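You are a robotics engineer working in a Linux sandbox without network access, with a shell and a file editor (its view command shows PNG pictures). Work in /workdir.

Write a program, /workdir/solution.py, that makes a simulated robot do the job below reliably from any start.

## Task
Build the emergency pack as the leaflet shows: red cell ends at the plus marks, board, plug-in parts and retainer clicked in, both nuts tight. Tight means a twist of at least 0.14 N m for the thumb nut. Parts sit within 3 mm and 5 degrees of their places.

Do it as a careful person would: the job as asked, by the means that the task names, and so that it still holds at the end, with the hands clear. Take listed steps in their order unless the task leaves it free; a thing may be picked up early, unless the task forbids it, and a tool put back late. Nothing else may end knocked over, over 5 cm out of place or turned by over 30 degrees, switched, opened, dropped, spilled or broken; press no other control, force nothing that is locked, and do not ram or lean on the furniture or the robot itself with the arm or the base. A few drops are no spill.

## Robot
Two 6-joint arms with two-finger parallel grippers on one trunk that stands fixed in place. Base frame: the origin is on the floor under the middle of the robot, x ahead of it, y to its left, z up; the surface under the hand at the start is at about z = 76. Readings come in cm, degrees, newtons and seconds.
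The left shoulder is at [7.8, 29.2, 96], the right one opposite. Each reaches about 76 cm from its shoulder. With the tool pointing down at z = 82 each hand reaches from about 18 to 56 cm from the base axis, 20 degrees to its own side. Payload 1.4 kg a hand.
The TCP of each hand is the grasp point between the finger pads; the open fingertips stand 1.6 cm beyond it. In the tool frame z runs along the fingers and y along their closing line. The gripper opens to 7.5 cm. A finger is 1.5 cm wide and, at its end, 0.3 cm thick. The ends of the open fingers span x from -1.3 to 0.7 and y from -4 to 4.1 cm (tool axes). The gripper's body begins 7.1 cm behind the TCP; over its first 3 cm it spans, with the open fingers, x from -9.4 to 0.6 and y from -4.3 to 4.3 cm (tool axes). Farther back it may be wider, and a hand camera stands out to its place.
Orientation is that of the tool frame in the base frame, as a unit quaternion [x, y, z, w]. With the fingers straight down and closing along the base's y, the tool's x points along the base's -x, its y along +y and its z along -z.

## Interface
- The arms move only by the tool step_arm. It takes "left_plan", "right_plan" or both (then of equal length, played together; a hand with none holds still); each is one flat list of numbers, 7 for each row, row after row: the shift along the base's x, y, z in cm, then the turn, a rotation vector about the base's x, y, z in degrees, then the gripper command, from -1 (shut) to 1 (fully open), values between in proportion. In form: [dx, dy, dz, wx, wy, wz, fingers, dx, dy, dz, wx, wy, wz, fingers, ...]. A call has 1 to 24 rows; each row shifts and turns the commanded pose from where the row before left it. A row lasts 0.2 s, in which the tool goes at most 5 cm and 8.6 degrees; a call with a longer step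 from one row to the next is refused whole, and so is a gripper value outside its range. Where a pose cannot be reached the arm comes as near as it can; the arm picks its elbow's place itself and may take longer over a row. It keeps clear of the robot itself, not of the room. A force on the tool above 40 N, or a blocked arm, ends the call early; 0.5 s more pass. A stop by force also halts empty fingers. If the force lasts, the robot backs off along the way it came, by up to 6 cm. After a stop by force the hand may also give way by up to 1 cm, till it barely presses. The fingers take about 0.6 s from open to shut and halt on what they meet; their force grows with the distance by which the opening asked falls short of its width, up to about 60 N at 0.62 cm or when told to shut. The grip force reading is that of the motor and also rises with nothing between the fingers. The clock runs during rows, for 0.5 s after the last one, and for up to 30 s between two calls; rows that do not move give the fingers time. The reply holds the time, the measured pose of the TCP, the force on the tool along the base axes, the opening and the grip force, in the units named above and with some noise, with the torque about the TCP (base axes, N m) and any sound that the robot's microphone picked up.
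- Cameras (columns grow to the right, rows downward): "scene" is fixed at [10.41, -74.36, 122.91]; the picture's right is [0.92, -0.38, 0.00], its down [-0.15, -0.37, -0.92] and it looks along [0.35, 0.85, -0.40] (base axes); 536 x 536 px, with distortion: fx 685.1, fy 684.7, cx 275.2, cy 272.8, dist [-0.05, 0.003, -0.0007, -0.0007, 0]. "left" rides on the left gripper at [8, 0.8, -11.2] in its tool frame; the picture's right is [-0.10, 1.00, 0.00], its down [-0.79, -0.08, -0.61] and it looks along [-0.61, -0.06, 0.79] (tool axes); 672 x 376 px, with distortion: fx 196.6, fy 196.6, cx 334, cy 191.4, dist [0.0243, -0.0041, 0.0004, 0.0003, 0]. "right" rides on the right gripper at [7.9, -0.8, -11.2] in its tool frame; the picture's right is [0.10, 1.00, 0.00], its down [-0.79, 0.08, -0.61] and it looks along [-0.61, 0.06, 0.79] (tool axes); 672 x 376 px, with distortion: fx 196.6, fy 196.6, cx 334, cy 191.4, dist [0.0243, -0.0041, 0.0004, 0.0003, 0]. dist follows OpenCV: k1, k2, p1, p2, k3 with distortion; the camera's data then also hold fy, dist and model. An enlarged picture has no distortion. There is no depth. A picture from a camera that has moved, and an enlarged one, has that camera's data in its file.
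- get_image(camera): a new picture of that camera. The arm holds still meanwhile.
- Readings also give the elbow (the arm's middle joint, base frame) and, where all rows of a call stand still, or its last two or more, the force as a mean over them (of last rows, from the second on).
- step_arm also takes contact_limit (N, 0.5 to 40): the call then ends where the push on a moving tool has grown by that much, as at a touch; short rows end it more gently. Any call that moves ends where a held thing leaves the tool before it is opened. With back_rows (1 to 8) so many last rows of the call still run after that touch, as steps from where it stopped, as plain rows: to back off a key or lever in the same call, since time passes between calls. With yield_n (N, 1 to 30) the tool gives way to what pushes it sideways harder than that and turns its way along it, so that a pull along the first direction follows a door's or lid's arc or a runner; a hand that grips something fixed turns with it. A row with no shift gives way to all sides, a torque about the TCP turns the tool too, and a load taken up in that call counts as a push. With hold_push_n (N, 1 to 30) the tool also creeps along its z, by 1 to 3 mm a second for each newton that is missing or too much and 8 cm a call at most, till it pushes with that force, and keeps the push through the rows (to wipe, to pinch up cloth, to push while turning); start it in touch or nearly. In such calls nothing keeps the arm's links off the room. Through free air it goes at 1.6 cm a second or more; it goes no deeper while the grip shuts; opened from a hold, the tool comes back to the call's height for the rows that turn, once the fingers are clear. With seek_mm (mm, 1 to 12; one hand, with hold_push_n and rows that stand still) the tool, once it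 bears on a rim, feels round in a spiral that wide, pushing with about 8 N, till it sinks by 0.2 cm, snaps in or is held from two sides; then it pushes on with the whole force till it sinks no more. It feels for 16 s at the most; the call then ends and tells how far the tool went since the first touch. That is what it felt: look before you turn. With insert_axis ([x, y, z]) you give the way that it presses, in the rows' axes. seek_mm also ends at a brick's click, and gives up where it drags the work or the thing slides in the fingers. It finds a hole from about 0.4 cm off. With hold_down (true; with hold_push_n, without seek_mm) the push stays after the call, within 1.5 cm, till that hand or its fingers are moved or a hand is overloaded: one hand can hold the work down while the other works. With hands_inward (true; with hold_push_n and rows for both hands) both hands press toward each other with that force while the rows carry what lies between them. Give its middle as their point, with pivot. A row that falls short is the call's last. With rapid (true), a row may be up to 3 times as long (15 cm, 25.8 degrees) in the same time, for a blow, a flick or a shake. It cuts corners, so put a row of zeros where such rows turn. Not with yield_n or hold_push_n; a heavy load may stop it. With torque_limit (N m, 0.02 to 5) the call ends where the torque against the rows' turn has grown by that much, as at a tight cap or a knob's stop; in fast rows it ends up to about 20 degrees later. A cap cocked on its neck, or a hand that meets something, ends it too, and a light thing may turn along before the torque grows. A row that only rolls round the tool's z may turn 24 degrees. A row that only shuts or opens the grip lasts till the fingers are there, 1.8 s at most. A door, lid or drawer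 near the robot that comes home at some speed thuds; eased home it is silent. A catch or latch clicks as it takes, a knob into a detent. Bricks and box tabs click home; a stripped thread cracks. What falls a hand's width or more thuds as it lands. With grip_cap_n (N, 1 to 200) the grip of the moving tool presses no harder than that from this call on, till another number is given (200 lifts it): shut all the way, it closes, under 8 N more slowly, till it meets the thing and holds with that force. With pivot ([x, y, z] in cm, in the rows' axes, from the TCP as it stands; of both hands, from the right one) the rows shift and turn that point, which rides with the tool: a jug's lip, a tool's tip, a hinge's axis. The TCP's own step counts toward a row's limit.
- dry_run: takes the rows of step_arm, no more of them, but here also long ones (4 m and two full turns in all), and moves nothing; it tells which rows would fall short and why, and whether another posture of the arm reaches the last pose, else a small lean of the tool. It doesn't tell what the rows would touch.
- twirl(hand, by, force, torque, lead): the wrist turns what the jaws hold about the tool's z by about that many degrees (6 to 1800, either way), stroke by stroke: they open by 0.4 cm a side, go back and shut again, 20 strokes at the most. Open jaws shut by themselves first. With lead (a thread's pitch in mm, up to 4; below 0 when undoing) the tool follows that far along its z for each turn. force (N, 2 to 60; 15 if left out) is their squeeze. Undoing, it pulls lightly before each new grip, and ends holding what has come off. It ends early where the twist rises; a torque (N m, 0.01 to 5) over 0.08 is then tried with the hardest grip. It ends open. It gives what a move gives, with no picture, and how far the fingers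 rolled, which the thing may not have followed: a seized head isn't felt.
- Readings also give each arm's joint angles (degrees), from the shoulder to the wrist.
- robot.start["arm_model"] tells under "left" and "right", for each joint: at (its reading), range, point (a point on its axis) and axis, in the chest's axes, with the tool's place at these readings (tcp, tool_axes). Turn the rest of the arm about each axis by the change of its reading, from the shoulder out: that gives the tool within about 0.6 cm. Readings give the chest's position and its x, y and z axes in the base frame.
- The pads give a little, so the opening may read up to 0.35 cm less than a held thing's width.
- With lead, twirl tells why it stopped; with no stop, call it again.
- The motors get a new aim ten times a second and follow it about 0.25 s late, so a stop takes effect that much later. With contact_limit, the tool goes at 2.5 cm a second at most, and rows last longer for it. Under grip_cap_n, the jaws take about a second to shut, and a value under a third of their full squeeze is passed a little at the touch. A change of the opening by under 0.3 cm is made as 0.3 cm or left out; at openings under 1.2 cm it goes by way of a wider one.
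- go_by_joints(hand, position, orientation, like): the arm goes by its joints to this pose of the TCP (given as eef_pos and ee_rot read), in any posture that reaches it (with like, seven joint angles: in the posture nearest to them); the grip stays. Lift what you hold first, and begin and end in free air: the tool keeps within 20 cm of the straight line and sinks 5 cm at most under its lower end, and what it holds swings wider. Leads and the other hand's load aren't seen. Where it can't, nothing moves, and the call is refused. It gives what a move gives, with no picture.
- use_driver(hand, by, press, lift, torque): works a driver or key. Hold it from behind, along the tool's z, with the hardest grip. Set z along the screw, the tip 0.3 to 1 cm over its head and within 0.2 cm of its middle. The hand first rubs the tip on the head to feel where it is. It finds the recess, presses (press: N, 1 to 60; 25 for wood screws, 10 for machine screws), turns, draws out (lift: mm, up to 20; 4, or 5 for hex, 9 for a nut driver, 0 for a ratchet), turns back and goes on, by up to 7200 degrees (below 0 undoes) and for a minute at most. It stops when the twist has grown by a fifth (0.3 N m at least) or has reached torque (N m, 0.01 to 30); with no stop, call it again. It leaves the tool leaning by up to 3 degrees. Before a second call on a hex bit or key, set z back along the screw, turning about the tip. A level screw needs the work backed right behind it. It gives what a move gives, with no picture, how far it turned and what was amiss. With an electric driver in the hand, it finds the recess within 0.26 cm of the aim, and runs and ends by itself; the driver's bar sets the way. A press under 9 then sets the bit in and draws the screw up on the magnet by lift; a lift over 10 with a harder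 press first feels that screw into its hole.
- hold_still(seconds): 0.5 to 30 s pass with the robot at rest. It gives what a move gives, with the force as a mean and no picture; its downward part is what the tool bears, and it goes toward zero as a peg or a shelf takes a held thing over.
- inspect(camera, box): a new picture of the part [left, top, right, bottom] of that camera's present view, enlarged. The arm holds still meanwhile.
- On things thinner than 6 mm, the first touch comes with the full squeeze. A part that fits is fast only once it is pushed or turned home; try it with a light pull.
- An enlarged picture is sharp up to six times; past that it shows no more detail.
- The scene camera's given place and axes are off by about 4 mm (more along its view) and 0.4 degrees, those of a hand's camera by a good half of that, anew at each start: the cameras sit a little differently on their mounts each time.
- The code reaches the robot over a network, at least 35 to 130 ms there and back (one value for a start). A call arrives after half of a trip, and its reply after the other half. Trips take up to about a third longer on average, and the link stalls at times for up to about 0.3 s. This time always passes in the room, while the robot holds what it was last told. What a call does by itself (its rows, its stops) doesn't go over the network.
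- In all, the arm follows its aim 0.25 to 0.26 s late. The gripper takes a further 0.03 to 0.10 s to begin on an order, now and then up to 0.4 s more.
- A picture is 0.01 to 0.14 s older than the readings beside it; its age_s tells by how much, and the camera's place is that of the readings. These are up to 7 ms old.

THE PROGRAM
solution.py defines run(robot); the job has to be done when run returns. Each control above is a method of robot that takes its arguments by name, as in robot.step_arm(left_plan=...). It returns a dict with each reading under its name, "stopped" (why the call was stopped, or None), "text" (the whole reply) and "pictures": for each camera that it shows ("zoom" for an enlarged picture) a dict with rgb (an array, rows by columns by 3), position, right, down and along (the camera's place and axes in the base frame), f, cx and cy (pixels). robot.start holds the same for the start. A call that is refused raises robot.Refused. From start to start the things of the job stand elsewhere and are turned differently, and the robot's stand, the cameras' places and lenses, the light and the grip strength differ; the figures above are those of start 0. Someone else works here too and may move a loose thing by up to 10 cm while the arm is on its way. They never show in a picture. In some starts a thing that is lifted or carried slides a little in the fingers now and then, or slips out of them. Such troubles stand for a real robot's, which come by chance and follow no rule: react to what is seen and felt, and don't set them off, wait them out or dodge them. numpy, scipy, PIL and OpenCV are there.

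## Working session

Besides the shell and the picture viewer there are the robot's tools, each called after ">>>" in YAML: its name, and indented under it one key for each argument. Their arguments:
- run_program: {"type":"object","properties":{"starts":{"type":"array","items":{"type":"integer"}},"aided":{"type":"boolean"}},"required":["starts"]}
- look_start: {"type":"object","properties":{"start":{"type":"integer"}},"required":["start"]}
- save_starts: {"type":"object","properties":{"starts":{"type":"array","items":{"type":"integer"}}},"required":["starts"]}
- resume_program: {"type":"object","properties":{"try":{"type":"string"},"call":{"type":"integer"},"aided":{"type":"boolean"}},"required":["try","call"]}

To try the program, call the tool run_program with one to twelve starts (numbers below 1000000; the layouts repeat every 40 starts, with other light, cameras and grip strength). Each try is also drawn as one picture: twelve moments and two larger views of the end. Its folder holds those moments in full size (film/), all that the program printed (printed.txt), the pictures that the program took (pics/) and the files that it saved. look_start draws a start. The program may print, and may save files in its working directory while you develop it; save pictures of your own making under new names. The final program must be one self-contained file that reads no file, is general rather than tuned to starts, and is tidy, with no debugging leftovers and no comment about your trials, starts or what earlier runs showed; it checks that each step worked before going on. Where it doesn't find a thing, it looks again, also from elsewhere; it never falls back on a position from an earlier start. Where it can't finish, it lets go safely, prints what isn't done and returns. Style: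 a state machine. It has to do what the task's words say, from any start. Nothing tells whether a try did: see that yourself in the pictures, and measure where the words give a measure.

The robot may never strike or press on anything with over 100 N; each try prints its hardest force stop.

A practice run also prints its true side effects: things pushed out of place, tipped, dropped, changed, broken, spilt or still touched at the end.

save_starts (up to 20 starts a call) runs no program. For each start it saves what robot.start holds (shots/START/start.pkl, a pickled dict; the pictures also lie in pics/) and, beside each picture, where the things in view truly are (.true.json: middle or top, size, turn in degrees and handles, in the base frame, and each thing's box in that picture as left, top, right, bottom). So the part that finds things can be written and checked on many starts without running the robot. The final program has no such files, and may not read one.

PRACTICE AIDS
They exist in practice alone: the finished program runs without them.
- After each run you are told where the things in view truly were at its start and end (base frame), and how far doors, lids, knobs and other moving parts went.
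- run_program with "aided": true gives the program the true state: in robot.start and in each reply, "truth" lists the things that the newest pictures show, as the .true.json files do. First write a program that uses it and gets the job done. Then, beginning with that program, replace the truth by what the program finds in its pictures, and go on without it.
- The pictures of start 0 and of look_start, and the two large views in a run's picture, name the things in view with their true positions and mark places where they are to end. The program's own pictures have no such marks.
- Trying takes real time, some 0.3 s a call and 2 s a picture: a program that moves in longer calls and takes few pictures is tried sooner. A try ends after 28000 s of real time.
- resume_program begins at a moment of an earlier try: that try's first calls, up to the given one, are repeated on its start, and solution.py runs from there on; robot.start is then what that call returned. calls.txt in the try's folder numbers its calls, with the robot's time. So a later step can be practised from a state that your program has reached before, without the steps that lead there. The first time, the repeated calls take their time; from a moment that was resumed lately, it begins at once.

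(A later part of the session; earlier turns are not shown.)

```bash
cd /workdir && cat src/j_bench.py src/k_robot.py
```

```text
# ------------------------------------------------------------------- bench

LEAFLET_HALF, LEAFLET_LEAN, LEAFLET_TOP, LEAFLET_DEPTH = 21.0, 13.4, 26.5, 19.3
FLOORS = {"block": 0.6, "rest": 0.4, "case": 0.4, "board": 0.2, "cover": 2.6}      # above each one's foot


class Bench:
    """What is known about the table and the things on it."""

    def __init__(self):
        self.things = all_things()
        self.case = self.things["case"]
        self.leaflet, self.leaflet_doubt = None, 4.0
        self.table, self.table_corners = np.zeros(CHART_CELLS, bool), None

    def map_out(self, top):
        """Find the leaflet and the table's edges in a top view; tells whether they show."""
        self.leaflet = find_leaflet(top)
        if self.leaflet is None:
            return False
        inside = [apply(thing.pose, thing.kind.hull) for thing in self.placed()]
        self.table_corners = find_table(top, np.vstack(inside + [apply(self.leaflet, rectangle(0, 9, -21, 21, 0))]))
        (near, right, _), (far, left, _) = self.table_corners
        chart = np.zeros(CHART_CELLS, np.uint8)
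        paint(chart, rectangle(max(near, 19), min(far, self.leaflet[0, 3] + 12), max(right, -52), min(left, 52), 0), 1)
        self.table = chart > 0
        return True

    def lost(self):
        return [thing for thing in self.things.values() if thing.pose is None and not thing.fitted and not thing.missing]

    def lose_near(self, place, reach):
        """Give up what is known of the loose things near a place."""
        for thing in self.loose():
            if np.linalg.norm((apply(thing.pose, thing.kind.hull) - place)[:, :2], axis=1).min() < reach:
                thing.lose()

    def placed(self, without=()):
        return [thing for thing in self.things.values()
                if thing.pose is not None and not thing.held and thing not in without]

    def neighbours(self, things, among):
        """Those of some things that lie close to these, the nearest first."""
        points = np.vstack([np.full((1, 2), NEVER)] + [apply(thing.pose, thing.kind.hull)[:, :2] for thing in things])
        apart = {other: cKDTree(points).query(apply(other.pose, other.kind.hull)[:, :2])[0].min()
                 for other in among if other not in things}
        return [other for other in sorted(apart, key=apart.get) if apart[other] < 5]

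    def loose(self):
        return [thing for thing in self.placed() if thing.host is not None and not thing.fitted]

    def adopt(self, part):
        """Take a loose cell or nut that is found in a part's seat for that part; tells whether there is one."""
        for twin in self.loose():
            if twin.kind is part.kind and part.kind.name in ("cell", "nut") and not part.fitted:
                off = np.abs(twin.pose - part.home)[:3, 3] / [1, 1, 1 if part.kind.name == "cell" else 2.5]
                if off.max() < 0.35 and part.kind.turn_between(twin.pose, part.home) < 5:
                    part.level = twin.pose[2, 3]
                    part.swap(twin)
                    part.fitted = True
        return part.done

    def leaflet_solids(self):
        grow = self.leaflet_doubt
        for step in np.arange(0, LEAFLET_LEAN, 0.5):
            height = LEAFLET_TOP * (step + 0.5) / LEAFLET_LEAN
            yield apply(self.leaflet, rectangle(step - grow, LEAFLET_DEPTH + grow, -LEAFLET_HALF - grow,
                                                LEAFLET_HALF + grow, height))

    def ground(self, without=(), reserved=None, layer=0.0):
        """The heights of all but some things. A layer over the whole table stands for what may lie elsewhere."""
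        solids = [apply(thing.pose, corners) for thing in self.placed(without) for corners, _ in thing.kind.shape.solids]
        if self.leaflet is not None:
            solids += self.leaflet_solids()
        if self.lost():
            layer = max(layer, 3.0)
        if layer:
            solids.append(rectangle(0, 100, -75, 75, TABLE_Z + layer))
        return Ground(solids, self.table, reserved)

    def parts(self, thing):
        return [part for part in self.things.values() if part.host is thing and part.fitted]

    def family(self, thing):
        """A thing and all that is fitted to it."""
        return [thing] + [member for part in self.parts(thing) for member in self.family(part)]

    def assembly(self, thing):
        """The shape of a thing with all that is fitted to it."""
        if not self.parts(thing):
            return thing.kind.shape
        shape = Shape().add(thing.kind.shape)
        for part in self.parts(thing):
            shape.add(self.assembly(part), part.seat, part.done)
        return shape

    def spread(self, thing, shift, turn):
        """How far a thing that has not been lifted may lie from where it was seen."""
        flat = self.flattened(thing.kind, thing.pose)[0] < 0.5 or thing.fitted
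        tilt = 0.6 if flat else 5.0
        return spread_about(thing.pose, thing.middle, [shift, shift, 0.15 if flat else 0.2], [tilt, tilt, turn])

    def screen(self, view, points, without):
        """Tell a view which other things may hide these points."""
        eye, middle = view.camera[:3, 3], points.mean(0)
        view.screens = view.screens[:view.own_screens]
        for thing in self.placed(without):
            others = apply(thing.pose, thing.kind.hull)
            beside = np.linalg.norm(np.cross(others - eye, unit(middle - eye)), axis=1).min()
            if beside < np.linalg.norm(points - middle, axis=1).max() + 1:
                view.screens.append((thing.kind.shape, inv(view.camera) @ thing.pose, -0.03))

    def open_ground(self, top, kind, everywhere=False):
        """For each spot of a top view, how likely a lost thing of this kind is to show there (0 to 1)."""
        chance = np.zeros(top.rgb.shape[:2], np.float32)
        (near, right, _), (far, left, _) = self.table_corners
        fill(chance, top.project(rectangle(near - 3, far, right, left, TABLE_Z)), 1)
        for glow, value in ((2.5, 0.3), (0.6, 0)):
            for thing in self.placed():
                fixture = thing.name in FIXTURES and kind.name not in FIXTURES
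                if (thing.kind is kind or not (everywhere or fixture)) and (not value or thing.name in MARKS):
                    corners = apply(thing.pose, thing.kind.hull)
                    fill(chance, top.project((corners[:, None] + circle(0, 0, glow, 0, 8)).reshape(-1, 3)), value)
        behind = np.vstack([rectangle(-0.5, 0, -21.5, 21.5, 0), rectangle(39, 40, -35, 35, 0)])
        fill(chance, top.project(apply(self.leaflet, behind)), 0)
        return chance

    def floor(self, kind, places):
        """The height of the table, or of the flat things on it, where a smaller thing of this kind lies."""
        heights = np.full(np.shape(places)[:-1], TABLE_Z)
        for thing in self.placed():
            if thing.name in FLOORS and thing.kind.radius > kind.radius:
                inside = (np.abs(apply(inv(thing.pose), places)) < thing.kind.corners.max(0))[..., :2].all(-1)
                heights = np.maximum(heights, inside * (thing.pose[2, 3] + FLOORS[thing.name]))
        return heights

    def top_views(self, views):
        """Top views at the heights of small parts."""
        return [top_view(views, TABLE_Z + z, functools.partial(self.floor, KINDS["cell"])) for z in (0.6, 1.3)]

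    def level_case(self):
        self.case.move(self.flattened(self.case.kind, self.case.pose)[1])

    def flattened(self, kind, T):
        """How far a pose is tilted, and the same pose made to lie flat on its floor."""
        level, middle = kind.squared(T), apply(T, kind.centre)
        lie = max(kind.lies, key=lambda lie: lie[2] @ level[2, :3])
        R = level[:3, :3] @ lie.T
        flat = kind.lying(rz(heading([R[0, 0] + R[1, 1], R[1, 0] - R[0, 1]])) @ lie, middle, self.floor(kind, middle))
        return angle_between(lie[2], level[2, :3]), flat @ inv(level) @ T

    def settled(self, kind, T):
        """A measured pose, made to lie flat on its floor where it nearly does."""
        tilt, flat = self.flattened(kind, T)
        sunk = apply(flat, kind.centre)[2] - apply(T, kind.centre)[2]
        return flat if tilt < min(3.5, 15 / kind.radius) and sunk > -0.3 else shifted(T, max(sunk, 0) * Z)


VIEW_TURNS = grid(range(-100, 101, 25), (-30, -15, 0, 15, 30, 45), (-22, 0, 22))
VIEW_AXES = np.array([tool_down(yaw, lean) @ rx(tilt) for yaw, lean, tilt in VIEW_TURNS])
SHUT_HAND = np.vstack([BODY_POINTS, place_fingers(0.3, 0)[::6]])


def viewpoints(arm, ground, points, distances=(18, 23, 29, 36, 45), clearance=3.0):
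    """Tool poses from which the hand's camera shows these points, with the ways it then looks and the costs."""
    target, mount = points.mean(0), arm.kinematics.mount
    axes = np.repeat(rz(heading(target - arm_base(arm.side))) @ VIEW_AXES, len(distances), 0)
    distance = np.tile(distances, len(VIEW_AXES))
    sights = axes @ mount[:3, :3] @ unit([0, -0.42, 1])
    tools = np.tile(np.eye(4), (len(axes), 1, 1))
    tools[:, :3, :3], tools[:, :3, 3] = axes, target - sights * distance[:, None] - axes @ mount[:3, 3]
    costs = reach_cost(arm, ground, tools) + 0.09 * distance + 5 * (1 + sights[:, 2])
    hand = carried(tools, SHUT_HAND)
    costs += NEVER * (ground.above(ground.wide, hand) < clearance) + 0.5 * np.maximum(21 - hand[..., 0].min(1), 0)
    cameras = tools @ mount
    seen = (points - cameras[:, None, :3, 3]) @ cameras[:, :3, :3]
    u, v = (seen[..., :2] / np.maximum(seen[..., 2:], 0.1)).transpose(2, 0, 1)
    costs += 8 * ((np.abs(u) > 1.5) | (v < -0.9) | (v > np.minimum(np.abs(u) * 1.4, 0.55) - 0.13)).mean(1)
    rays = target - sights[:, None] * np.linspace(1, 16, 30)[:, None]
    costs += 4 * (ground.above(ground.heights, rays) < 0) * (target[2] > ground.heights[chart_cells(target)])
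    costs += np.nan_to_num(np.abs(inverse(arm.side, tools) - arm.q).max(1)) / 90
    usable = np.flatnonzero(costs < NEVER)
    return tools[usable], sights[usable], costs[usable]


# ----------------------------------------------------------- moving and seeing

# For the left arm: where the tool goes to view the table, its heading and its lean. The right one mirrors them.
STATIONS = [(30, 32, 99, 0, -10), (33, 16, 98, -60, 5), (42, 12, 97, -25, 15), (44, 34, 97, 10, 15),
            (32, 46, 97, 50, -5)]
PARKING = (28, 45, 96, 0, 0)
SHUT = 0.3


def station(side, x, y, z, yaw, lean):
    return pose([x, -SIDE[side] * y, z], tool_down(-SIDE[side] * yaw, lean))


class Worker:
    """Both arms at the bench: getting about, and finding and measuring things."""

    def __init__(self, robot):
        self.arms = [Arm(robot, side) for side in SIDE]
        self.bench = Bench()
        self.calibration = Calibration({arm.side: arm.kinematics for arm in self.arms})
        self.calibrated = False
        self.together = False    # whether both hands are at the pack; else one is parked while the other moves
        self.random = np.random.default_rng(0)

    def other(self, arm):
        return self.arms[arm is self.arms[0]]

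    def free_arms(self):
        return [arm for arm in self.arms if arm.load is None]

    def travel(self, arm, goal, alone=True):
        """Take the tool to a pose by a way that is clear; tells whether there was one."""
        if alone and not self.together:
            self.park(self.other(arm))
        for route in itertools.islice(find_route(arm, self.bench.ground(layer=4.2), goal), 3):
            if arm.can_follow(arm.way(route + [arm.reading_for(goal)])):
                arm.arrive(goal, route)
                return True
        return False

    def park(self, arm):
        """Take a hand out of the other's way; with a load it stays low and well over the table."""
        goal = station(arm.side, *PARKING)
        if arm.load is not None:
            ground = self.bench.ground(layer=4.2)
            goal[:3, 3] = np.clip(goal[:3, 3], *(self.bench.table_corners + [[10, 10, TABLE_Z], [-10, -10, TABLE_Z]]))
            goal[2, 3] += 1.5 - ground.above(ground.wide, apply(goal, hand_points(arm)))
        if np.linalg.norm(gap(arm.pose, goal)[0]) > 6 and not self.travel(arm, goal, alone=False):
            raise Trouble(f"the {arm.side} arm finds no way out")

    def seat_camera(self, arm):
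        """Find how the hand's camera sits, from a picture of the fingers."""
        arm.grip = 1.5
        self.park(arm)
        for _ in range(4):
            arm.fingers(1.5)
            seat = find_seat(arm.look(apply(arm.pose, -0.7 * X), 3.3), arm.opening)
            if seat is not None:
                arm.kinematics.seat = seat
                return
            arm.line(shifted(arm.pose, [3, 2 * SIDE[arm.side], 0]))
        raise Trouble(f"the {arm.side} camera does not show its fingers")

    def survey(self, scatter=0.0):
        """Pictures of the whole table; `scatter` moves the stations about."""
        views = []
        for arm in self.free_arms():
            arm.grip, (width, height) = SHUT, arm.image_size
            for place in STATIONS:
                place = place + scatter * self.random.uniform(-1, 1, 5) * [3, 5, 1, 25, 10]
                if self.travel(arm, station(arm.side, *place)):
                    views += [arm.picture(box) for box in ([0, 0, width, height], [16, 0, width / 2 + 16, height / 2],
                                                           [width / 2 - 16, 0, width - 16, height / 2])]
        for arm in self.arms:
            own = [view for view in views if view.posture[0] == arm.side]
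            if arm.table_colour is None and own:
                arm.table_colour = table_colour(own)
            for view in own:
                view.table = arm.table_colour
        return views

    def find_marks(self, views):
        """Find the case and the cover, and with them a first calibration; tells whether both arms saw them."""
        for arm in self.arms:
            arm.kinematics.errors = Kinematics.USUAL.copy()
        self.calibration = Calibration({arm.side: arm.kinematics for arm in self.arms})
        for view in views:
            view.camera = self.calibration.camera(view.posture)
        found = [(name, view, fit) for view in views for name, fit in rough_sightings(view).items()]
        for name, least in MARKS.items():
            fits = [(view, fit) for kind, view, fit in found if kind == name and fit.support > least]
            groups = [[(view, fit) for view, fit in fits if alike(one.pose, fit.pose, 5, 20)] for _, one in fits]
            for view, fit in max(groups, key=lambda group: sum(fit.support - 0.4 for _, fit in group), default=[]):
                self.calibration.add(view, name, fit)
        if len(self.calibration.marks) < len(MARKS):
            return False
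        self.calibration.solve()
        for view in views:
            self.sight_marks(view)
        sides = [view.posture[0] for (view, _), miss in self.calibration.solve().items() if miss < 8]
        return all(sides.count(side) >= 3 for side in SIDE)

    def sight_marks(self, view):
        sighted = [self.calibration.sight(view, name) for name in self.calibration.marks]
        if any(sighted):
            self.calibration.solve()
        for name, T in self.calibration.marks.items():
            self.bench.things[name].move(T)
        return any(sighted)

    def calibrate(self, arm, wanted=7):
        """Look at the marks from the postures that tell the most about the arm's errors; tells which last showed."""
        calibration, good, shown = self.calibration, 0, {}
        weights = np.diag(1 / np.array([0.04, 0.04, 0.06, 0.3, 0.15, 0.1]))
        for attempt in range(2 * wanted):
            name = list(calibration.marks)[attempt % len(calibration.marks)]
            points = apply(calibration.marks[name], KINDS[name].hull[::7])
            tools, sights, costs = viewpoints(arm, self.bench.ground(), points, (22, 28, 35), 5.0)
            gains = {}
            for k in self.random.permutation(np.flatnonzero((costs < costs.min(initial=NEVER) + 3.5)))[:80]:
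                posture = arm.side, arm.kinematics.reading(tools[k], arm.play), arm.play
                J = weights @ calibration.slopes(posture, name, calibration.marks[name])
                gains[k] = np.linalg.slogdet(np.eye(6) + J @ calibration.covariance @ J.T)[1] - 0.3 * costs[k]
            if any(self.travel(arm, tools[k]) for k in sorted(gains, key=gains.get, reverse=True)[:4]):
                view = arm.look(apply(calibration.marks[name], KINDS[name].corners), 2.0)
                good += self.sight_marks(view)
                shown[name] = (view, name) in calibration.sightings
            if good == wanted:
                break
        return shown

    def view_of(self, points, margin, unlike=(), **options):
        """Go where some points can be seen well, if possible unlike in earlier views, and take a picture."""
        ground, choices = self.bench.ground(), []
        for arm in self.free_arms():
            tools, sights, costs = viewpoints(arm, ground, points, **options)
            for view in unlike:
                costs = costs + 5 * ramp(sights @ unit(points.mean(0) - view.camera[:3, 3]), 0.75, 0.95)
            choices += [(costs[k], arm, tools[k]) for k in np.argsort(costs)[:12:3]]
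        for _, arm, tool in sorted(choices, key=lambda choice: choice[0]):
            arm.grip = SHUT
            if self.travel(arm, tool):
                view = arm.look(points, margin)
                self.bench.screen(view, points, [])
                return view
        raise OutOfSight("no arm can look there")

    def examine(self, place, things):
        """Look closely at a place; gives whichever of these lost things lies there its pose."""
        kinds = {thing.kind.shaped(self.bench.assembly(thing)): thing for thing in reversed(things)}
        radius, floor = max(kind.radius for kind in kinds), float(self.bench.floor(things[0].kind, place))
        place = np.append(place[:2], floor + 0.8)
        views = [self.view_of(place + circle(0, 0, radius, 0, 8), 1.5)]
        guesses = [guess for kind in kinds
                   for guess in first_guesses(views[0], kind, place, floor, 2.0 + (radius > SMALL))]
        enough = 0.42 if things[0].name in FIXTURES else 0.58
        for least in (enough - 0.15, enough - 0.08, enough - 0.04):
            ranked = ranked_guesses(guesses)
            merit, best = ranked[0]
            if merit < least:
                return None
            rivals = [score for score, guess in ranked
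                      if guess.kind is not best.kind or best.kind.turn_between(guess.pose, best.pose) > 20]
            if len(views) > 1 and merit > enough + 0.1 and merit > max(rivals, default=0) + 0.04:
                break
            points = apply(best.pose, best.kind.hull)
            views.append(self.view_of(points, 1.2, unlike=views))
            guesses = [guess for score, guess in ranked[:6] if score > merit - 0.2]
            silhouettes = {kind: Silhouette(views[-1], kind, points.mean(0)) for kind in kinds}
            for guess in guesses:
                guess.refine(silhouettes[guess.kind], 0.7 if floor == TABLE_Z else 1.2)
            merit, best = ranked_guesses(guesses)[0]
            if merit < enough + 0.12 and things[0].name not in FIXTURES:
                guesses += best.tipped()
        merit, best = ranked_guesses(guesses)[0]
        middle = apply(best.pose, best.kind.centre)
        known = [thing.middle for thing in self.bench.placed() if 0.5 < thing.kind.radius / best.kind.radius < 2]
        if merit < enough or any(np.linalg.norm(other - middle) < 0.7 for other in known):
            return None
        kinds[best.kind].move(self.bench.settled(best.kind, best.pose))
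        return kinds[best.kind]

    def search(self, thing, tops, everywhere, near=None):
        """Look for a lost thing wherever these top views show its colour."""
        colour = PART_COLOURS.get(thing.kind.name)
        places = likely_places(tops, thing.kind, self.bench.open_ground(tops[0], thing.kind, everywhere))
        for place in (place for place in places if near is None or np.linalg.norm((place - near)[:2]) < 18):
            same = [other for other in self.bench.lost()
                    if other is not thing and colour and PART_COLOURS.get(other.kind.name) == colour]
            with contextlib.suppress(OutOfSight):
                if thing.pose is None:
                    self.examine(place, [thing] + same)

    def search_near(self, thing):
        """Look for a lost thing round the place where it last was."""
        views, points = [], circle(*thing.last[:2], 8 + thing.kind.radius, TABLE_Z + 1, 8)
        with contextlib.suppress(OutOfSight):
            if self.examine(thing.last, [thing]):
                return
            for _ in range(3):
                views.append(self.view_of(points, 5.0, unlike=views, distances=(29, 36, 45)))
        if views:
            self.search(thing, self.bench.top_views(views), True, thing.last)
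```

```bash
cd /workdir && cat src/f_parts.py src/g_planning.py
```

```text
# ------------------------------------------------------------------- parts

def finger_points():
    """Points on the rims of both fingers: x, z, side, share of the spare opening, and thickness."""
    points = []
    for z in (1.6, 1.35, 1.1, 0.8, 0.5, 0.2, -0.2, -0.6, -1.1, -1.6, -2.2, -2.9, -3.6, -4.3, -5.0, -5.8):
        back, front, _, outer = (np.interp(-z, -FINGER[:, 0], FINGER[:, k]) for k in range(1, 5))
        back = min(back, np.interp(-z, [-1.6, 5.8], [0.0, -9.5]))
        for x in np.linspace(back, front, 4 if z == 1.6 else 2):
            points += [(x, z, side, share, share * outer) for side in (-1, 1) for share in (0, 0.5, 1)]
    return np.array(points).T


FINGER_POINTS = finger_points()
PINCH = np.array([0.085, 0.0, 1.35])
LINE_OF_SIGHT = np.linspace([7.95, 0, -11.22], PINCH, 18)[:-3]
BODY_POINTS = np.vstack([grid([-9.4, 0.6], np.linspace(-4.3, 4.3, 6), [-7.1, -10.1, -14]),
                         grid(np.linspace(-7.9, -0.9, 5), [-4.3, 4.3], [-7.1]),
                         grid([-8.5, -0.5], [-4, 0, 4], [-18, -22]), grid([3, 5.5], [-1, 1], [-12]),
                         grid([-1.3, 1.3], [-2.1, 0, 2.1], [-2.2, 0.6]) @ ry(37.7) + [7.95, 0, -11.22]])


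def place_fingers(widths, spare):
    """Finger points in the tool frame, as they sweep from `widths` to `spare` more on each side."""
    x, z, side, share, thickness = FINGER_POINTS
    y = side * (np.asarray(widths, float)[..., None] / 2 + share * spare + thickness)
    return np.stack(np.broadcast_arrays(x, y, z), -1)


def carried(poses, points):
    """Points given in the frames of an array of poses."""
    return points @ poses[:, :3, :3].transpose(0, 2, 1) + poses[:, None, :3, 3]


class Kind:
    """What a sort of thing is like: how it can lie, its symmetry and where it can be pinched."""

    def __init__(self, name, rests, others=(), turns=(0,), spin=None, pinches=()):
        self.name, self.shape = name, SHAPES[name]
        self.rests = list(rests)                      # rotations in which it may be put down
        self.lies = self.rests + list(others)         # and in which it may be found
        self.turns = [pose(rotation=rz(a)) for a in turns]
        self.spin = spin                              # of a round thing: its axis, and one across it
        self.pinches = pinches                        # point, closing axis, width, depths, cost
        self.corners = self.shape.corners()
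        low, high = self.corners.min(0), self.corners.max(0)
        self.centre, self.radius = (low + high) / 2, float(np.linalg.norm(high - low) / 2)
        self.reach = float(np.linalg.norm(self.corners[self.corners[:, 2] < 0.2, :2], axis=1).max())     # of its foot
        self.hull = grid(*[np.linspace(a, b, 2 + int((b - a) / 1.5)) for a, b in zip(low, high)])
        self._grasps = None

    def shaped(self, shape):
        """This kind with another shape, as it has with parts fitted."""
        if shape is self.shape:
            return self
        kind = copy.copy(self)
        kind.shape, kind._grasps = shape, None
        return kind

    def lying(self, rotation, place, floor=TABLE_Z):
        """Its pose when it lies so turned, with its middle over `place`."""
        middle = rotation @ self.centre
        return pose([place[0] - middle[0], place[1] - middle[1], floor - (self.corners @ rotation[2]).min()], rotation)

    def turn_between(self, A, B):
        """The angle between two poses, leaving out turns that make no difference."""
        if self.name in ("cell", "nut"):
            return angle_between(A[:3, :3] @ self.spin[0], B[:3, :3] @ self.spin[0])
        return min(np.linalg.norm(gap(A, B @ turn)[1]) for turn in self.turns)

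    def squared(self, T, across=None):
        """The pose of a round thing, spun till its cross axis is level or lies along `across`."""
        if self.spin is None:
            return T
        axis, cross = (T[:3, :3] @ v for v in self.spin)
        if across is None and abs(axis[2]) > 0.8:
            return T
        wanted = np.cross(axis, Z) if across is None else across
        angle = math.degrees(math.atan2(np.cross(cross, wanted) @ axis, cross @ wanted))
        angle = angle if across is None else wrap(2 * angle) / 2
        return T @ pose(rotation=rot(self.spin[0] * angle))

    def grasps(self):
        """Tool poses in the thing's frame, with their widths and costs."""
        if self._grasps is None:
            found = []
            for point, axis, width, depths, cost in self.pinches:
                first = unit(np.cross(axis, Z)) if abs(axis[2]) < 0.9 else X
                for angle, sign, depth in itertools.product(range(0, 360, 5), (-1, 1), depths):
                    z, y = rot(axis * angle) @ first, sign * axis
                    if self.rests[1:] or self.lies[1:] or self.spin or z[2] < -0.55:
                        R = np.column_stack([np.cross(y, z), y, z])
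                        tip = [0.0 if self.name == "nut" else 0.085, 0.0, 1.6 - depth]
                        found.append((pose(point - R @ tip, R), width, cost + max(depths) - depth))
            poses, widths, costs = (np.array(column) for column in zip(*found))
            hand = np.concatenate([place_fingers(widths + 0.26, 0.3),
                                   np.broadcast_to(BODY_POINTS, (len(poses),) + BODY_POINTS.shape)], 1)
            free = np.array([self.shape.depth_inside(p).max() < -0.08 for p in carried(poses, hand)])
            self._grasps = poses[free], widths[free], costs[free]
        return self._grasps


def all_kinds():
    level, on_head = np.eye(3), rx(180)
    wide, narrow = [ry(90), ry(-90)], [rx(90), rx(-90)]
    around = [rz(a) @ X for a in range(0, 180, 30)]
    kinds = [Kind("rest", [level], turns=(0, 180)), Kind("block", [level])]
    for name, (_, half_x, half_y) in PLUGS.items():
        if name == "button":
            pinches = [((0, 0, z), axis, 1.1, depths, cost) for axis in (X, Y)
                       for z, depths, cost in ((2.0, (0.0, 0.2, 0.35), 0.0), (2.7, (0.3,), 0.2))]
            pinches.append(((0, 0, 1.7), Z, 3.4, (0.0, 0.3), 1.5))
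            kinds.append(Kind(name, [level] + wide, [on_head], range(0, 360, 90), (Z, Y), pinches))
        else:
            pinches = [((0, 0, 1.35), Y, 2 * half_y + 0.4, (0.0, 0.15, 0.3), 0.0),
                       ((0, 0, 1.35), X, 2 * half_x + 0.4, (0.0, 0.3), 0.0), ((0, 0, 1.0), Z, 2.0, (0.0, 0.3), 1.0)]
            kinds.append(Kind(name, [level] + wide, [narrow[0], on_head], (0, 180), None, pinches))
    pinches = [((0, 0, 2.5), X, 3.6, (0.0, 0.15, 0.3), 0.0), ((0, 0, 2.5), Y, 1.04, (0.3,), 0.0),
               ((0, 0, 0.85), X, 3.2, (0.0, 0.35), 0.5), ((0, 0, 2.29), Z, 1.22, (0.3,), 1.5)]
    kinds.append(Kind("retainer", [level] + narrow, [on_head, rx(112)], (0, 180), None, pinches))
    pinches = [((0, 0, 0), X, 2 * CELL_RADIUS, depths, cost) for depths, cost in (((0.25,), 0.0), ((0.08,), 1.5))]
    pinches.append(((0, 0, 0), Y, 5.0, (0.15, 0.4), 1.0))
    kinds.append(Kind("cell", [level], [], (0,), (Y, X), pinches))
    pinches = [((0, 0, 0.8), axis, 2.16, (0.2, 0.5), 0.0) for axis in around] + [((0, 0, 0.65), Z, 1.3, (0.4,), 1.0)]
    kinds.append(Kind("nut", [level, wide[0]], [on_head], range(0, 360, 30), (Z, Y), pinches))
    pinches = [((-0.8, 0, 1.5), axis, 2.2, (0.1, 0.4, 0.8), 0.0) for axis in (X, Y)]
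    kinds.append(Kind("board", [level], pinches=pinches))
    pinches = [((x, 0, 1.5), Y, 5.8, (0.3, 0.9), 0.15 * abs(x)) for x in range(-8, 9, 4)]
    kinds.append(Kind("cover", [level], pinches=pinches))
    pinches = [((x, 0, 0.7), Y, 5.8, (0.0, 0.35), 0.1 * abs(x)) for x in range(-8, 9, 4)]
    pinches += [((k * POST_X, 0, 2.8), axis, 1.1, (0.5,), 2.0) for k in (-1, 1) for axis in around]
    kinds.append(Kind("case", [level], pinches=pinches))
    return {kind.name: kind for kind in kinds}


KINDS = all_kinds()
FIXTURES = ("rest", "block")
SMALL = 6.0                  # all but the case, the cover, the board and the fixtures have a radius below this


class Thing:
    """A thing on the bench. A part has a seat: its pose, when fitted, in the frame of its host."""

    def __init__(self, name, kind, host=None, seat=None):
        self.name, self.kind = name, KINDS[kind]
        self.host, self.seat = host, seat
        self.seen = None         # its pose when last seen loose; None while it is lost
        self.last = None         # where it was when it got lost
        self.missing = False     # whether the search for it was given up
        self.fitted = False
        self.fast = False        # whether it has clicked in or is tight
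        self.in_hand = None      # its pose in the tool frame while it is held
        self.gripped = None      # and that pose as it followed from the grip
        self.level = None        # the height of its foot, once it is on a stud

    @property
    def pose(self):
        return self.seen if not self.fitted else None if self.host.pose is None else self.home

    @property
    def held(self):
        return self.host.held if self.fitted else self.in_hand is not None

    @property
    def done(self):
        return self.fitted and (self.fast or self.kind.name != "nut")

    def lose(self, place=None):
        """Note that it is not where it was thought to be; a fitted part is lost with its host."""
        if self.fitted:
            return self.host.lose()
        self.last = self.middle if place is None else np.append(place[:2], TABLE_Z + 1)
        self.seen = self.in_hand = None

    def unfit(self):
        """Note that it is not in its seat after all."""
        self.seen, self.fitted = self.home, False
        self.lose()

    def swap(self, twin):
        """Trade places with a loose thing of the same kind."""
        self.seen, twin.seen = twin.seen, self.seen
        self.missing, twin.missing = twin.missing, self.missing

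    def move(self, T):
        """Note a new pose; a fitted part takes its host along."""
        if self.fitted:
            self.host.move(T @ inv(self.seat))
        else:
            self.seen = T

    @property
    def middle(self):
        return apply(self.pose, self.kind.centre)

    @property
    def home(self):
        return self.host.pose @ self.seat


def all_things():
    """The case, its parts in the leaflet's order, and the fixtures."""
    case = Thing("case", "case")
    board = Thing("board", "board", case, pose([BOARD_X, 0, BOARD_Z]))
    things = [case, board] + [Thing(name, name, board, pose([x, 0, 0.3])) for name, (x, _, _) in PLUGS.items()]
    things += [Thing(f"cell {k + 1}", "cell", case, pose([x, 0, 0.4 + CELL_RADIUS])) for k, x in enumerate(CELL_XS)]
    things += [Thing("retainer", "retainer", case, pose([CELL_BAY_X, 0, 0.2])),
               Thing("cover", "cover", case, pose([0, 0, 1.3]))]
    things += [Thing(f"nut {k + 1}", "nut", case, pose([x, 0, COVER_TOP])) for k, x in enumerate((POST_X, -POST_X))]
    return {thing.name: thing for thing in things + [Thing("rest", "rest"), Thing("block", "block")]}


# ---------------------------------------------------------------- planning

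CHART_LOW, CHART_CELLS, CHART_STEP = np.array([0.0, -75.0]), (1000, 1500), 0.1
TRUNK_X, TRUNK_Y = 15.0, 45.0
NEVER = 1e6
TRANSFER_COST = 3.0


def chart_cells(points):
    cells = ((points[..., :2] - CHART_LOW) / CHART_STEP + 0.5).astype(np.int32)
    return np.clip(cells[..., 0], 0, CHART_CELLS[0] - 1), np.clip(cells[..., 1], 0, CHART_CELLS[1] - 1)


def paint(chart, points, value):
    """Fill the outline of some points on a chart of the table."""
    fill(chart, (points[:, 1::-1] - CHART_LOW[::-1]) / CHART_STEP, value)


class Ground:
    """The heights of all that stands on the table, and the free room between."""

    def __init__(self, solids, table, reserved=None):
        self.heights = np.full(CHART_CELLS, TABLE_Z, np.float32)
        for corners in sorted(solids, key=lambda c: c[:, 2].max()):
            paint(self.heights, corners, corners[:, 2].max())
        paint(self.heights, rectangle(0, TRUNK_X, -TRUNK_Y, TRUNK_Y, 0), 130.0)
        self.near, self.wide = (cv2.dilate(self.heights, np.ones((k, k), np.uint8)) for k in (7, 21))
        self.table, self.reserved = table, reserved

    def room(self):
        free = np.uint8((self.heights <= TABLE_Z) & self.table)
        if self.reserved is not None:
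            paint(free, self.reserved, 0)
        return cv2.distanceTransform(free, cv2.DIST_L2, 5) * CHART_STEP

    def from_edge(self):
        return cv2.distanceTransform(np.uint8(self.table), cv2.DIST_L2, 5) * CHART_STEP

    @staticmethod
    def above(chart, points):
        """The least height of each set of points over a chart."""
        return (points[..., 2] - chart[chart_cells(points)]).min(-1)

    def hand_cost(self, tools, widths, spare=0.22):
        """What speaks against each of these tool poses for a grip: NEVER where the hand would touch."""
        costs = np.zeros(len(tools))
        for first in range(0, len(tools), 4000):
            part = slice(first, first + 4000)
            T = tools[part].astype(np.float32)
            body = carried(T, BODY_POINTS.astype(np.float32))
            over = self.above(self.wide, body)
            tight = self.above(self.heights, carried(T, place_fingers(widths[part], spare + 0.05).astype(np.float32)))
            loose = self.above(self.near, carried(T, place_fingers(widths[part], spare + 0.3).astype(np.float32)))
            hidden = self.above(self.near, carried(T, LINE_OF_SIGHT.astype(np.float32))) < 0.1
            costs[part] = (NEVER * ((tight < 0.07) | (over < 0.4)) + 1.5 * (loose < 0.07) + np.maximum(1.2 - over, 0)
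                           + 2.5 * hidden + 0.3 * np.maximum(21 - np.minimum(body[..., 0].min(1), T[:, 0, 3] - 2), 0))
        return costs


def reach_cost(arm, ground, tools):
    """What speaks against each of these tool poses for an arm: NEVER where it can't get there and back up."""
    raised = tools.copy()
    raised[:, 2, 3] += 2.5
    room = np.full(len(tools), 99.0)
    for T in (raised, tools):
        q = inverse(arm.side, T) - arm.kinematics.errors[:6]
        room = np.minimum(room, np.nan_to_num(np.minimum(q - JOINT_LOW, JOINT_HIGH - q).min(-1), nan=-99.0))
    azimuth, pitch = np.radians(np.nan_to_num([SIDE[arm.side] * q[:, 0], q[:, 1:4].sum(1)]))
    axis = np.column_stack([np.cos(pitch) * np.cos(azimuth), np.cos(pitch) * np.sin(azimuth), -np.sin(pitch)])
    motor = carried(tools, -WRIST_TO_TCP[None]) - axis[:, None] * np.array([[0], [4.5], [9]]) - 4 * Z
    swing, _, elbow = np.nan_to_num(q[:, :3]).T
    cramped = (np.maximum([(16 - room) / 10, (swing - 55) / 7, (48 - elbow) / 18], 0) ** 2).sum(0)
    return NEVER * ((room < 2.5) | (ground.above(ground.wide, motor) < 0.5)) + cramped


def grip_costs(arms, ground, tools, widths, most_lean=57.0):
    """The cost of each tool pose for each arm."""
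    lean = np.degrees(np.arccos(np.clip(-tools[:, 2, 2], -1, 1)))
    costs = np.full((len(arms), len(tools)), NEVER)
    tried = np.flatnonzero((lean < most_lean) & (np.abs(tools[:, 2, 1]) < 0.45))
    reach = np.array([reach_cost(arm, ground, tools[tried]) for arm in arms])
    reached = reach.min(0) < NEVER
    tried = tried[reached]
    costs[:, tried] = (reach[:, reached] + ground.hand_cost(tools[tried], widths[tried])
                       + 1.5 * (lean[tried] / most_lean) ** 4 + 0.01 * lean[tried] + 4 * np.abs(tools[tried, 2, 1]))
    return costs


def radius_cost(side, places, best=38.0):
    radius = np.linalg.norm(places[..., :2] - arm_base(side)[:2], axis=-1)
    return (np.maximum(radius - best, 0) / 5) ** 2 + (np.maximum(28 - radius, 0) / 4) ** 2


def free_places(thing, ground):
    """Poses in which a thing could be put down, for either arm or for both, and their costs."""
    kind, spots = thing.kind, grid(np.arange(22, 62, 2.0), np.arange(-56, 57, 2.0))
    left, right = (radius_cost(side, spots) for side in SIDE)
    detour = 0.02 * np.linalg.norm(spots - thing.middle[:2], axis=1) + 0.4 * np.maximum(27 - spots[:, 0], 0)
    detour += 0.2 * np.maximum(12 - ground.from_edge[chart_cells(spots)], 0)
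    poses, costs = [], []
    for rest, yaw in itertools.product(kind.rests, range(0, 360, 30)):
        R = rz(yaw) @ rest
        room = ground.room[chart_cells(spots[:, None] + ((kind.hull - kind.centre) @ R.T)[:, :2])].min(1)
        cost = NEVER * (room < 1.2) + 0.25 * np.maximum(7 - room, 0) + np.maximum(2.5 - room, 0) + detour
        chosen = set()
        for reach in (left, right, 0.5 * (left + right)):
            best = (cost + reach).argmin()
            chosen |= {best, (cost + reach + NEVER * (np.linalg.norm(spots - spots[best], axis=1) < 9)).argmin()}
        poses += [kind.lying(R, spots[k]) for k in chosen if cost[k] < NEVER]
        costs += [0.5 * cost[k] for k in chosen if cost[k] < NEVER]
    return np.array(poses).reshape(-1, 4, 4), np.array(costs)


WORK_SPOTS = np.array([[x, 0, 0] for x in (-POST_X, CELL_XS[0], CELL_XS[2], -1.4, 2.2, 6.4, 10.4, POST_X)])
WORK_RADIUS = 47.5


def work_cost(poses, slack):
    """How awkward it is to work on the case at each of these poses; NEVER where a seat is out of reach.

    Each post has to be in reach of the arm on its side, since the other one holds the pack for the nut.
    """
    spots = carried(poses, WORK_SPOTS)
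    radii = [np.linalg.norm(spots[..., :2] - arm_base(side)[:2], axis=-1) for side in SIDE]
    leftmost, every = np.where(poses[:, 1, 0] > 0, -1, 0), np.arange(len(poses))
    farthest = np.max([np.min(radii, 0).max(1), radii[0][every, leftmost], radii[1][every, -1 - leftmost]], 0)
    cost = np.min([radius_cost(side, spots, 40.0) for side in SIDE], 0) + 0.4 * np.maximum(28 - spots[..., 0], 0)
    return 2 * cost.mean(1) + NEVER * (farthest > WORK_RADIUS + slack)


def find_workplace(case, ground, movable):
    """The best pose for the case on this ground, if need be in the place of some movable things."""
    spots, best = grid(np.arange(24, 54, 1.5), np.arange(-45, 46, 1.5), [TABLE_Z]), (NEVER, None)
    outline = case.kind.hull[case.kind.hull[:, 2] == 0]
    for yaw in range(0, 360, 10):
        poses = np.tile(pose(rotation=rz(yaw)), (len(spots), 1, 1))
        poses[:, :3, 3] = spots
        room = ground.room[chart_cells(carried(poses, outline))].min(1)
        cost = work_cost(poses, -0.7) + NEVER * (room < 1.2) + 0.3 * np.maximum(4 - room, 0)
        cost += 0.03 * np.linalg.norm(spots - case.pose[:3, 3], axis=1) + abs(wrap(yaw - heading(case.pose[:, 0]))) / 40
        for thing in movable:
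            room = distance_from_case(poses, thing)
            cost += 2 * TRANSFER_COST * (room < CASE_ROOM + 0.5) + 0.3 * np.clip(5 - room, 0, 3)
        best = min(best, (cost.min(), poses[cost.argmin()]), key=lambda item: item[0])
    return best[1]


CASE_ROOM = 1.7


def distance_from_case(poses, thing):
    """How far a thing lies from the case at each of these poses."""
    points = (apply(thing.pose, thing.kind.hull) - poses[:, None, :3, 3]) @ poses[:, :3, :2]
    return np.linalg.norm(np.maximum(np.abs(points) - KINDS["case"].corners.max(0)[:2], 0), axis=2).min(1)


class Plan:
    """The cheapest way to bring a thing to one of its goals, if need be by putting it down in between."""

    def __init__(self, thing, shape, arms, ground):
        self.thing, self.arms, self.ground = thing, arms, ground
        self.grasps, self.widths, self.grasp_costs = thing.kind.shaped(shape).grasps()
        self.places, self.values = free_places(thing, ground)
        self.between = self.costs(self.places)
        self.to_go = (self.between + self.values[:, None, None]).min(0, initial=NEVER)
        self.goals, self.goal_lean, self.goal_arms = np.empty((0, 4, 4)), 0.0, []

    def aim_at(self, goals, lean, arms):
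        """Set the goals, for some arms and with the tool leaning that much at most; else any free place will do."""
        self.goals, self.goal_lean, self.goal_arms = np.array(goals), lean, arms
        self.to_go = self.costs(self.goals, lean).min(0) + [[NEVER * (arm not in arms)] for arm in self.arms]
        place_costs = self.values + TRANSFER_COST
        for _ in range(3):
            self.values = place_costs + (self.between + self.to_go + self.grasp_costs).min((1, 2), initial=NEVER)
            self.to_go = np.minimum(self.to_go, (self.between + self.values[:, None, None]).min(0, initial=NEVER))

    def costs(self, places, most_lean=57.0):
        """Costs by place, arm and grasp."""
        tools = (places[:, None] @ self.grasps).reshape(-1, 4, 4)
        costs = grip_costs(self.arms, self.ground, tools, np.tile(self.widths, len(places)), most_lean)
        return costs.reshape(len(self.arms), len(places), len(self.grasps)).transpose(1, 0, 2)

    def picks(self):
        """Ways to pick the thing up where it lies, best first: cost, arm, tool pose and width."""
        here = self.thing.kind.squared(self.thing.pose)
        costs = self.costs(here[None])[0] + self.grasp_costs + self.to_go
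        order = zip(*np.unravel_index(np.argsort(costs, axis=None), costs.shape))
        return [(costs[a, k], self.arms[a], here @ self.grasps[k], self.widths[k])
                for a, k in order if costs[a, k] < NEVER]

    def destinations(self, arm):
        """Where to take the thing as it sits in this hand, best first: cost, pose, and whether it is a goal."""
        kind, held = self.thing.kind, self.thing.in_hand
        endwise = kind.spin is not None and abs(held[1, :3] @ kind.spin[0]) > 0.7
        level = self.places @ inv(kind.squared(held, X if endwise else Y)) @ held
        options = [(self.goals, NEVER * (arm not in self.goal_arms), True), (level, self.values, False)]
        for pitch in (-5, 5) * (kind.radius < SMALL):
            tipped = inv(held) @ pose(PINCH, ry(pitch)) @ pose(-PINCH) @ held
            options.append((level @ tipped, self.values + 2.0, False))
        found = []
        for places, values, final in options:
            tools = pose((0.12 if final and self.thing.host else 0.3) * Z) @ places @ inv(held)
            lean = self.goal_lean + 5 if final else 60.0
            costs = grip_costs([arm], self.ground, tools, np.full(len(tools), arm.opening), lean)[0] + values
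            if final and kind.name == "nut":
                costs += 0.02 * (SIDE[arm.side] * inverse(arm.side, tools)[:, 5] + 180) - 1.2 * (costs < NEVER)
            found += [(cost, place, final) for cost, place in zip(costs, places) if cost < NEVER]
        return sorted(found, key=lambda item: item[0])


def hand_points(arm):
    """Points all over a hand and what it holds, in the tool frame."""
    points = [BODY_POINTS, place_fingers(max(arm.opening, arm.grip), 0)[::3]]
    if arm.load is not None:
        points.append(apply(arm.load.in_hand, arm.load.kind.hull))
    return np.vstack(points)


def raised_reading(arm, T, height):
    """Joint readings for a pose raised by `height`, or for the nearest that the arm can take."""
    inward = np.append(unit(arm_base(arm.side)[:2] - T[:2, 3]), 0)
    low = high = np.clip(np.nan_to_num(arm.kinematics.reading(T, arm.play)), JOINT_LOW + 1, JOINT_HIGH - 1)
    for back in np.arange(0, 20, 0.5):
        q = arm.kinematics.reading(shifted(T, height * Z + back * inward), arm.play)
        if not np.isnan(q).any() and q[2] > JOINT_LOW[2] + min(1 + height, 12):
            return np.clip(q, np.minimum(JOINT_LOW + 4, low), np.maximum(JOINT_HIGH - 4, high))
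    raise Trouble("a pose lies out of reach")


def find_route(arm, ground, goal):
    """Joint readings that lead up, across and down to a tool pose, clear of all on the table."""
    points = hand_points(arm)
    start = arm.pose
    least = [max(1.2 - ground.above(ground.wide, apply(T, points)), 0) for T in (start, goal)]
    for extra in (0, 1.5, 3, 5, 8, 11, 15):
        level = max(start[2, 3] + least[0], goal[2, 3] + least[1]) if extra > 3 else 0
        legs = []
        for T, need in zip((start, goal), least):
            height = min(max(need, level - T[2, 3]) + extra, 22.0)
            legs.append([raised_reading(arm, T, h) for h in np.linspace(0, height, 1 + math.ceil(height / 2.5))])
        first, last = legs[0][-1], legs[1][-1]
        for corner in ([], [np.append(first[0], last[1:])], [np.append(last[0], first[1:])]):
            stops = [first] + corner + [last]
            tools = np.array([arm.kinematics.tool(q, arm.play) for a, b in zip(stops, stops[1:])
                              for q in np.linspace(a, b, 3 + int(np.abs(b - a).max() / 1.5))])
            if ground.above(ground.wide, carried(tools, points)).min() > 1.0:
                yield legs[0][1:] + corner + legs[1][:0:-1]
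```

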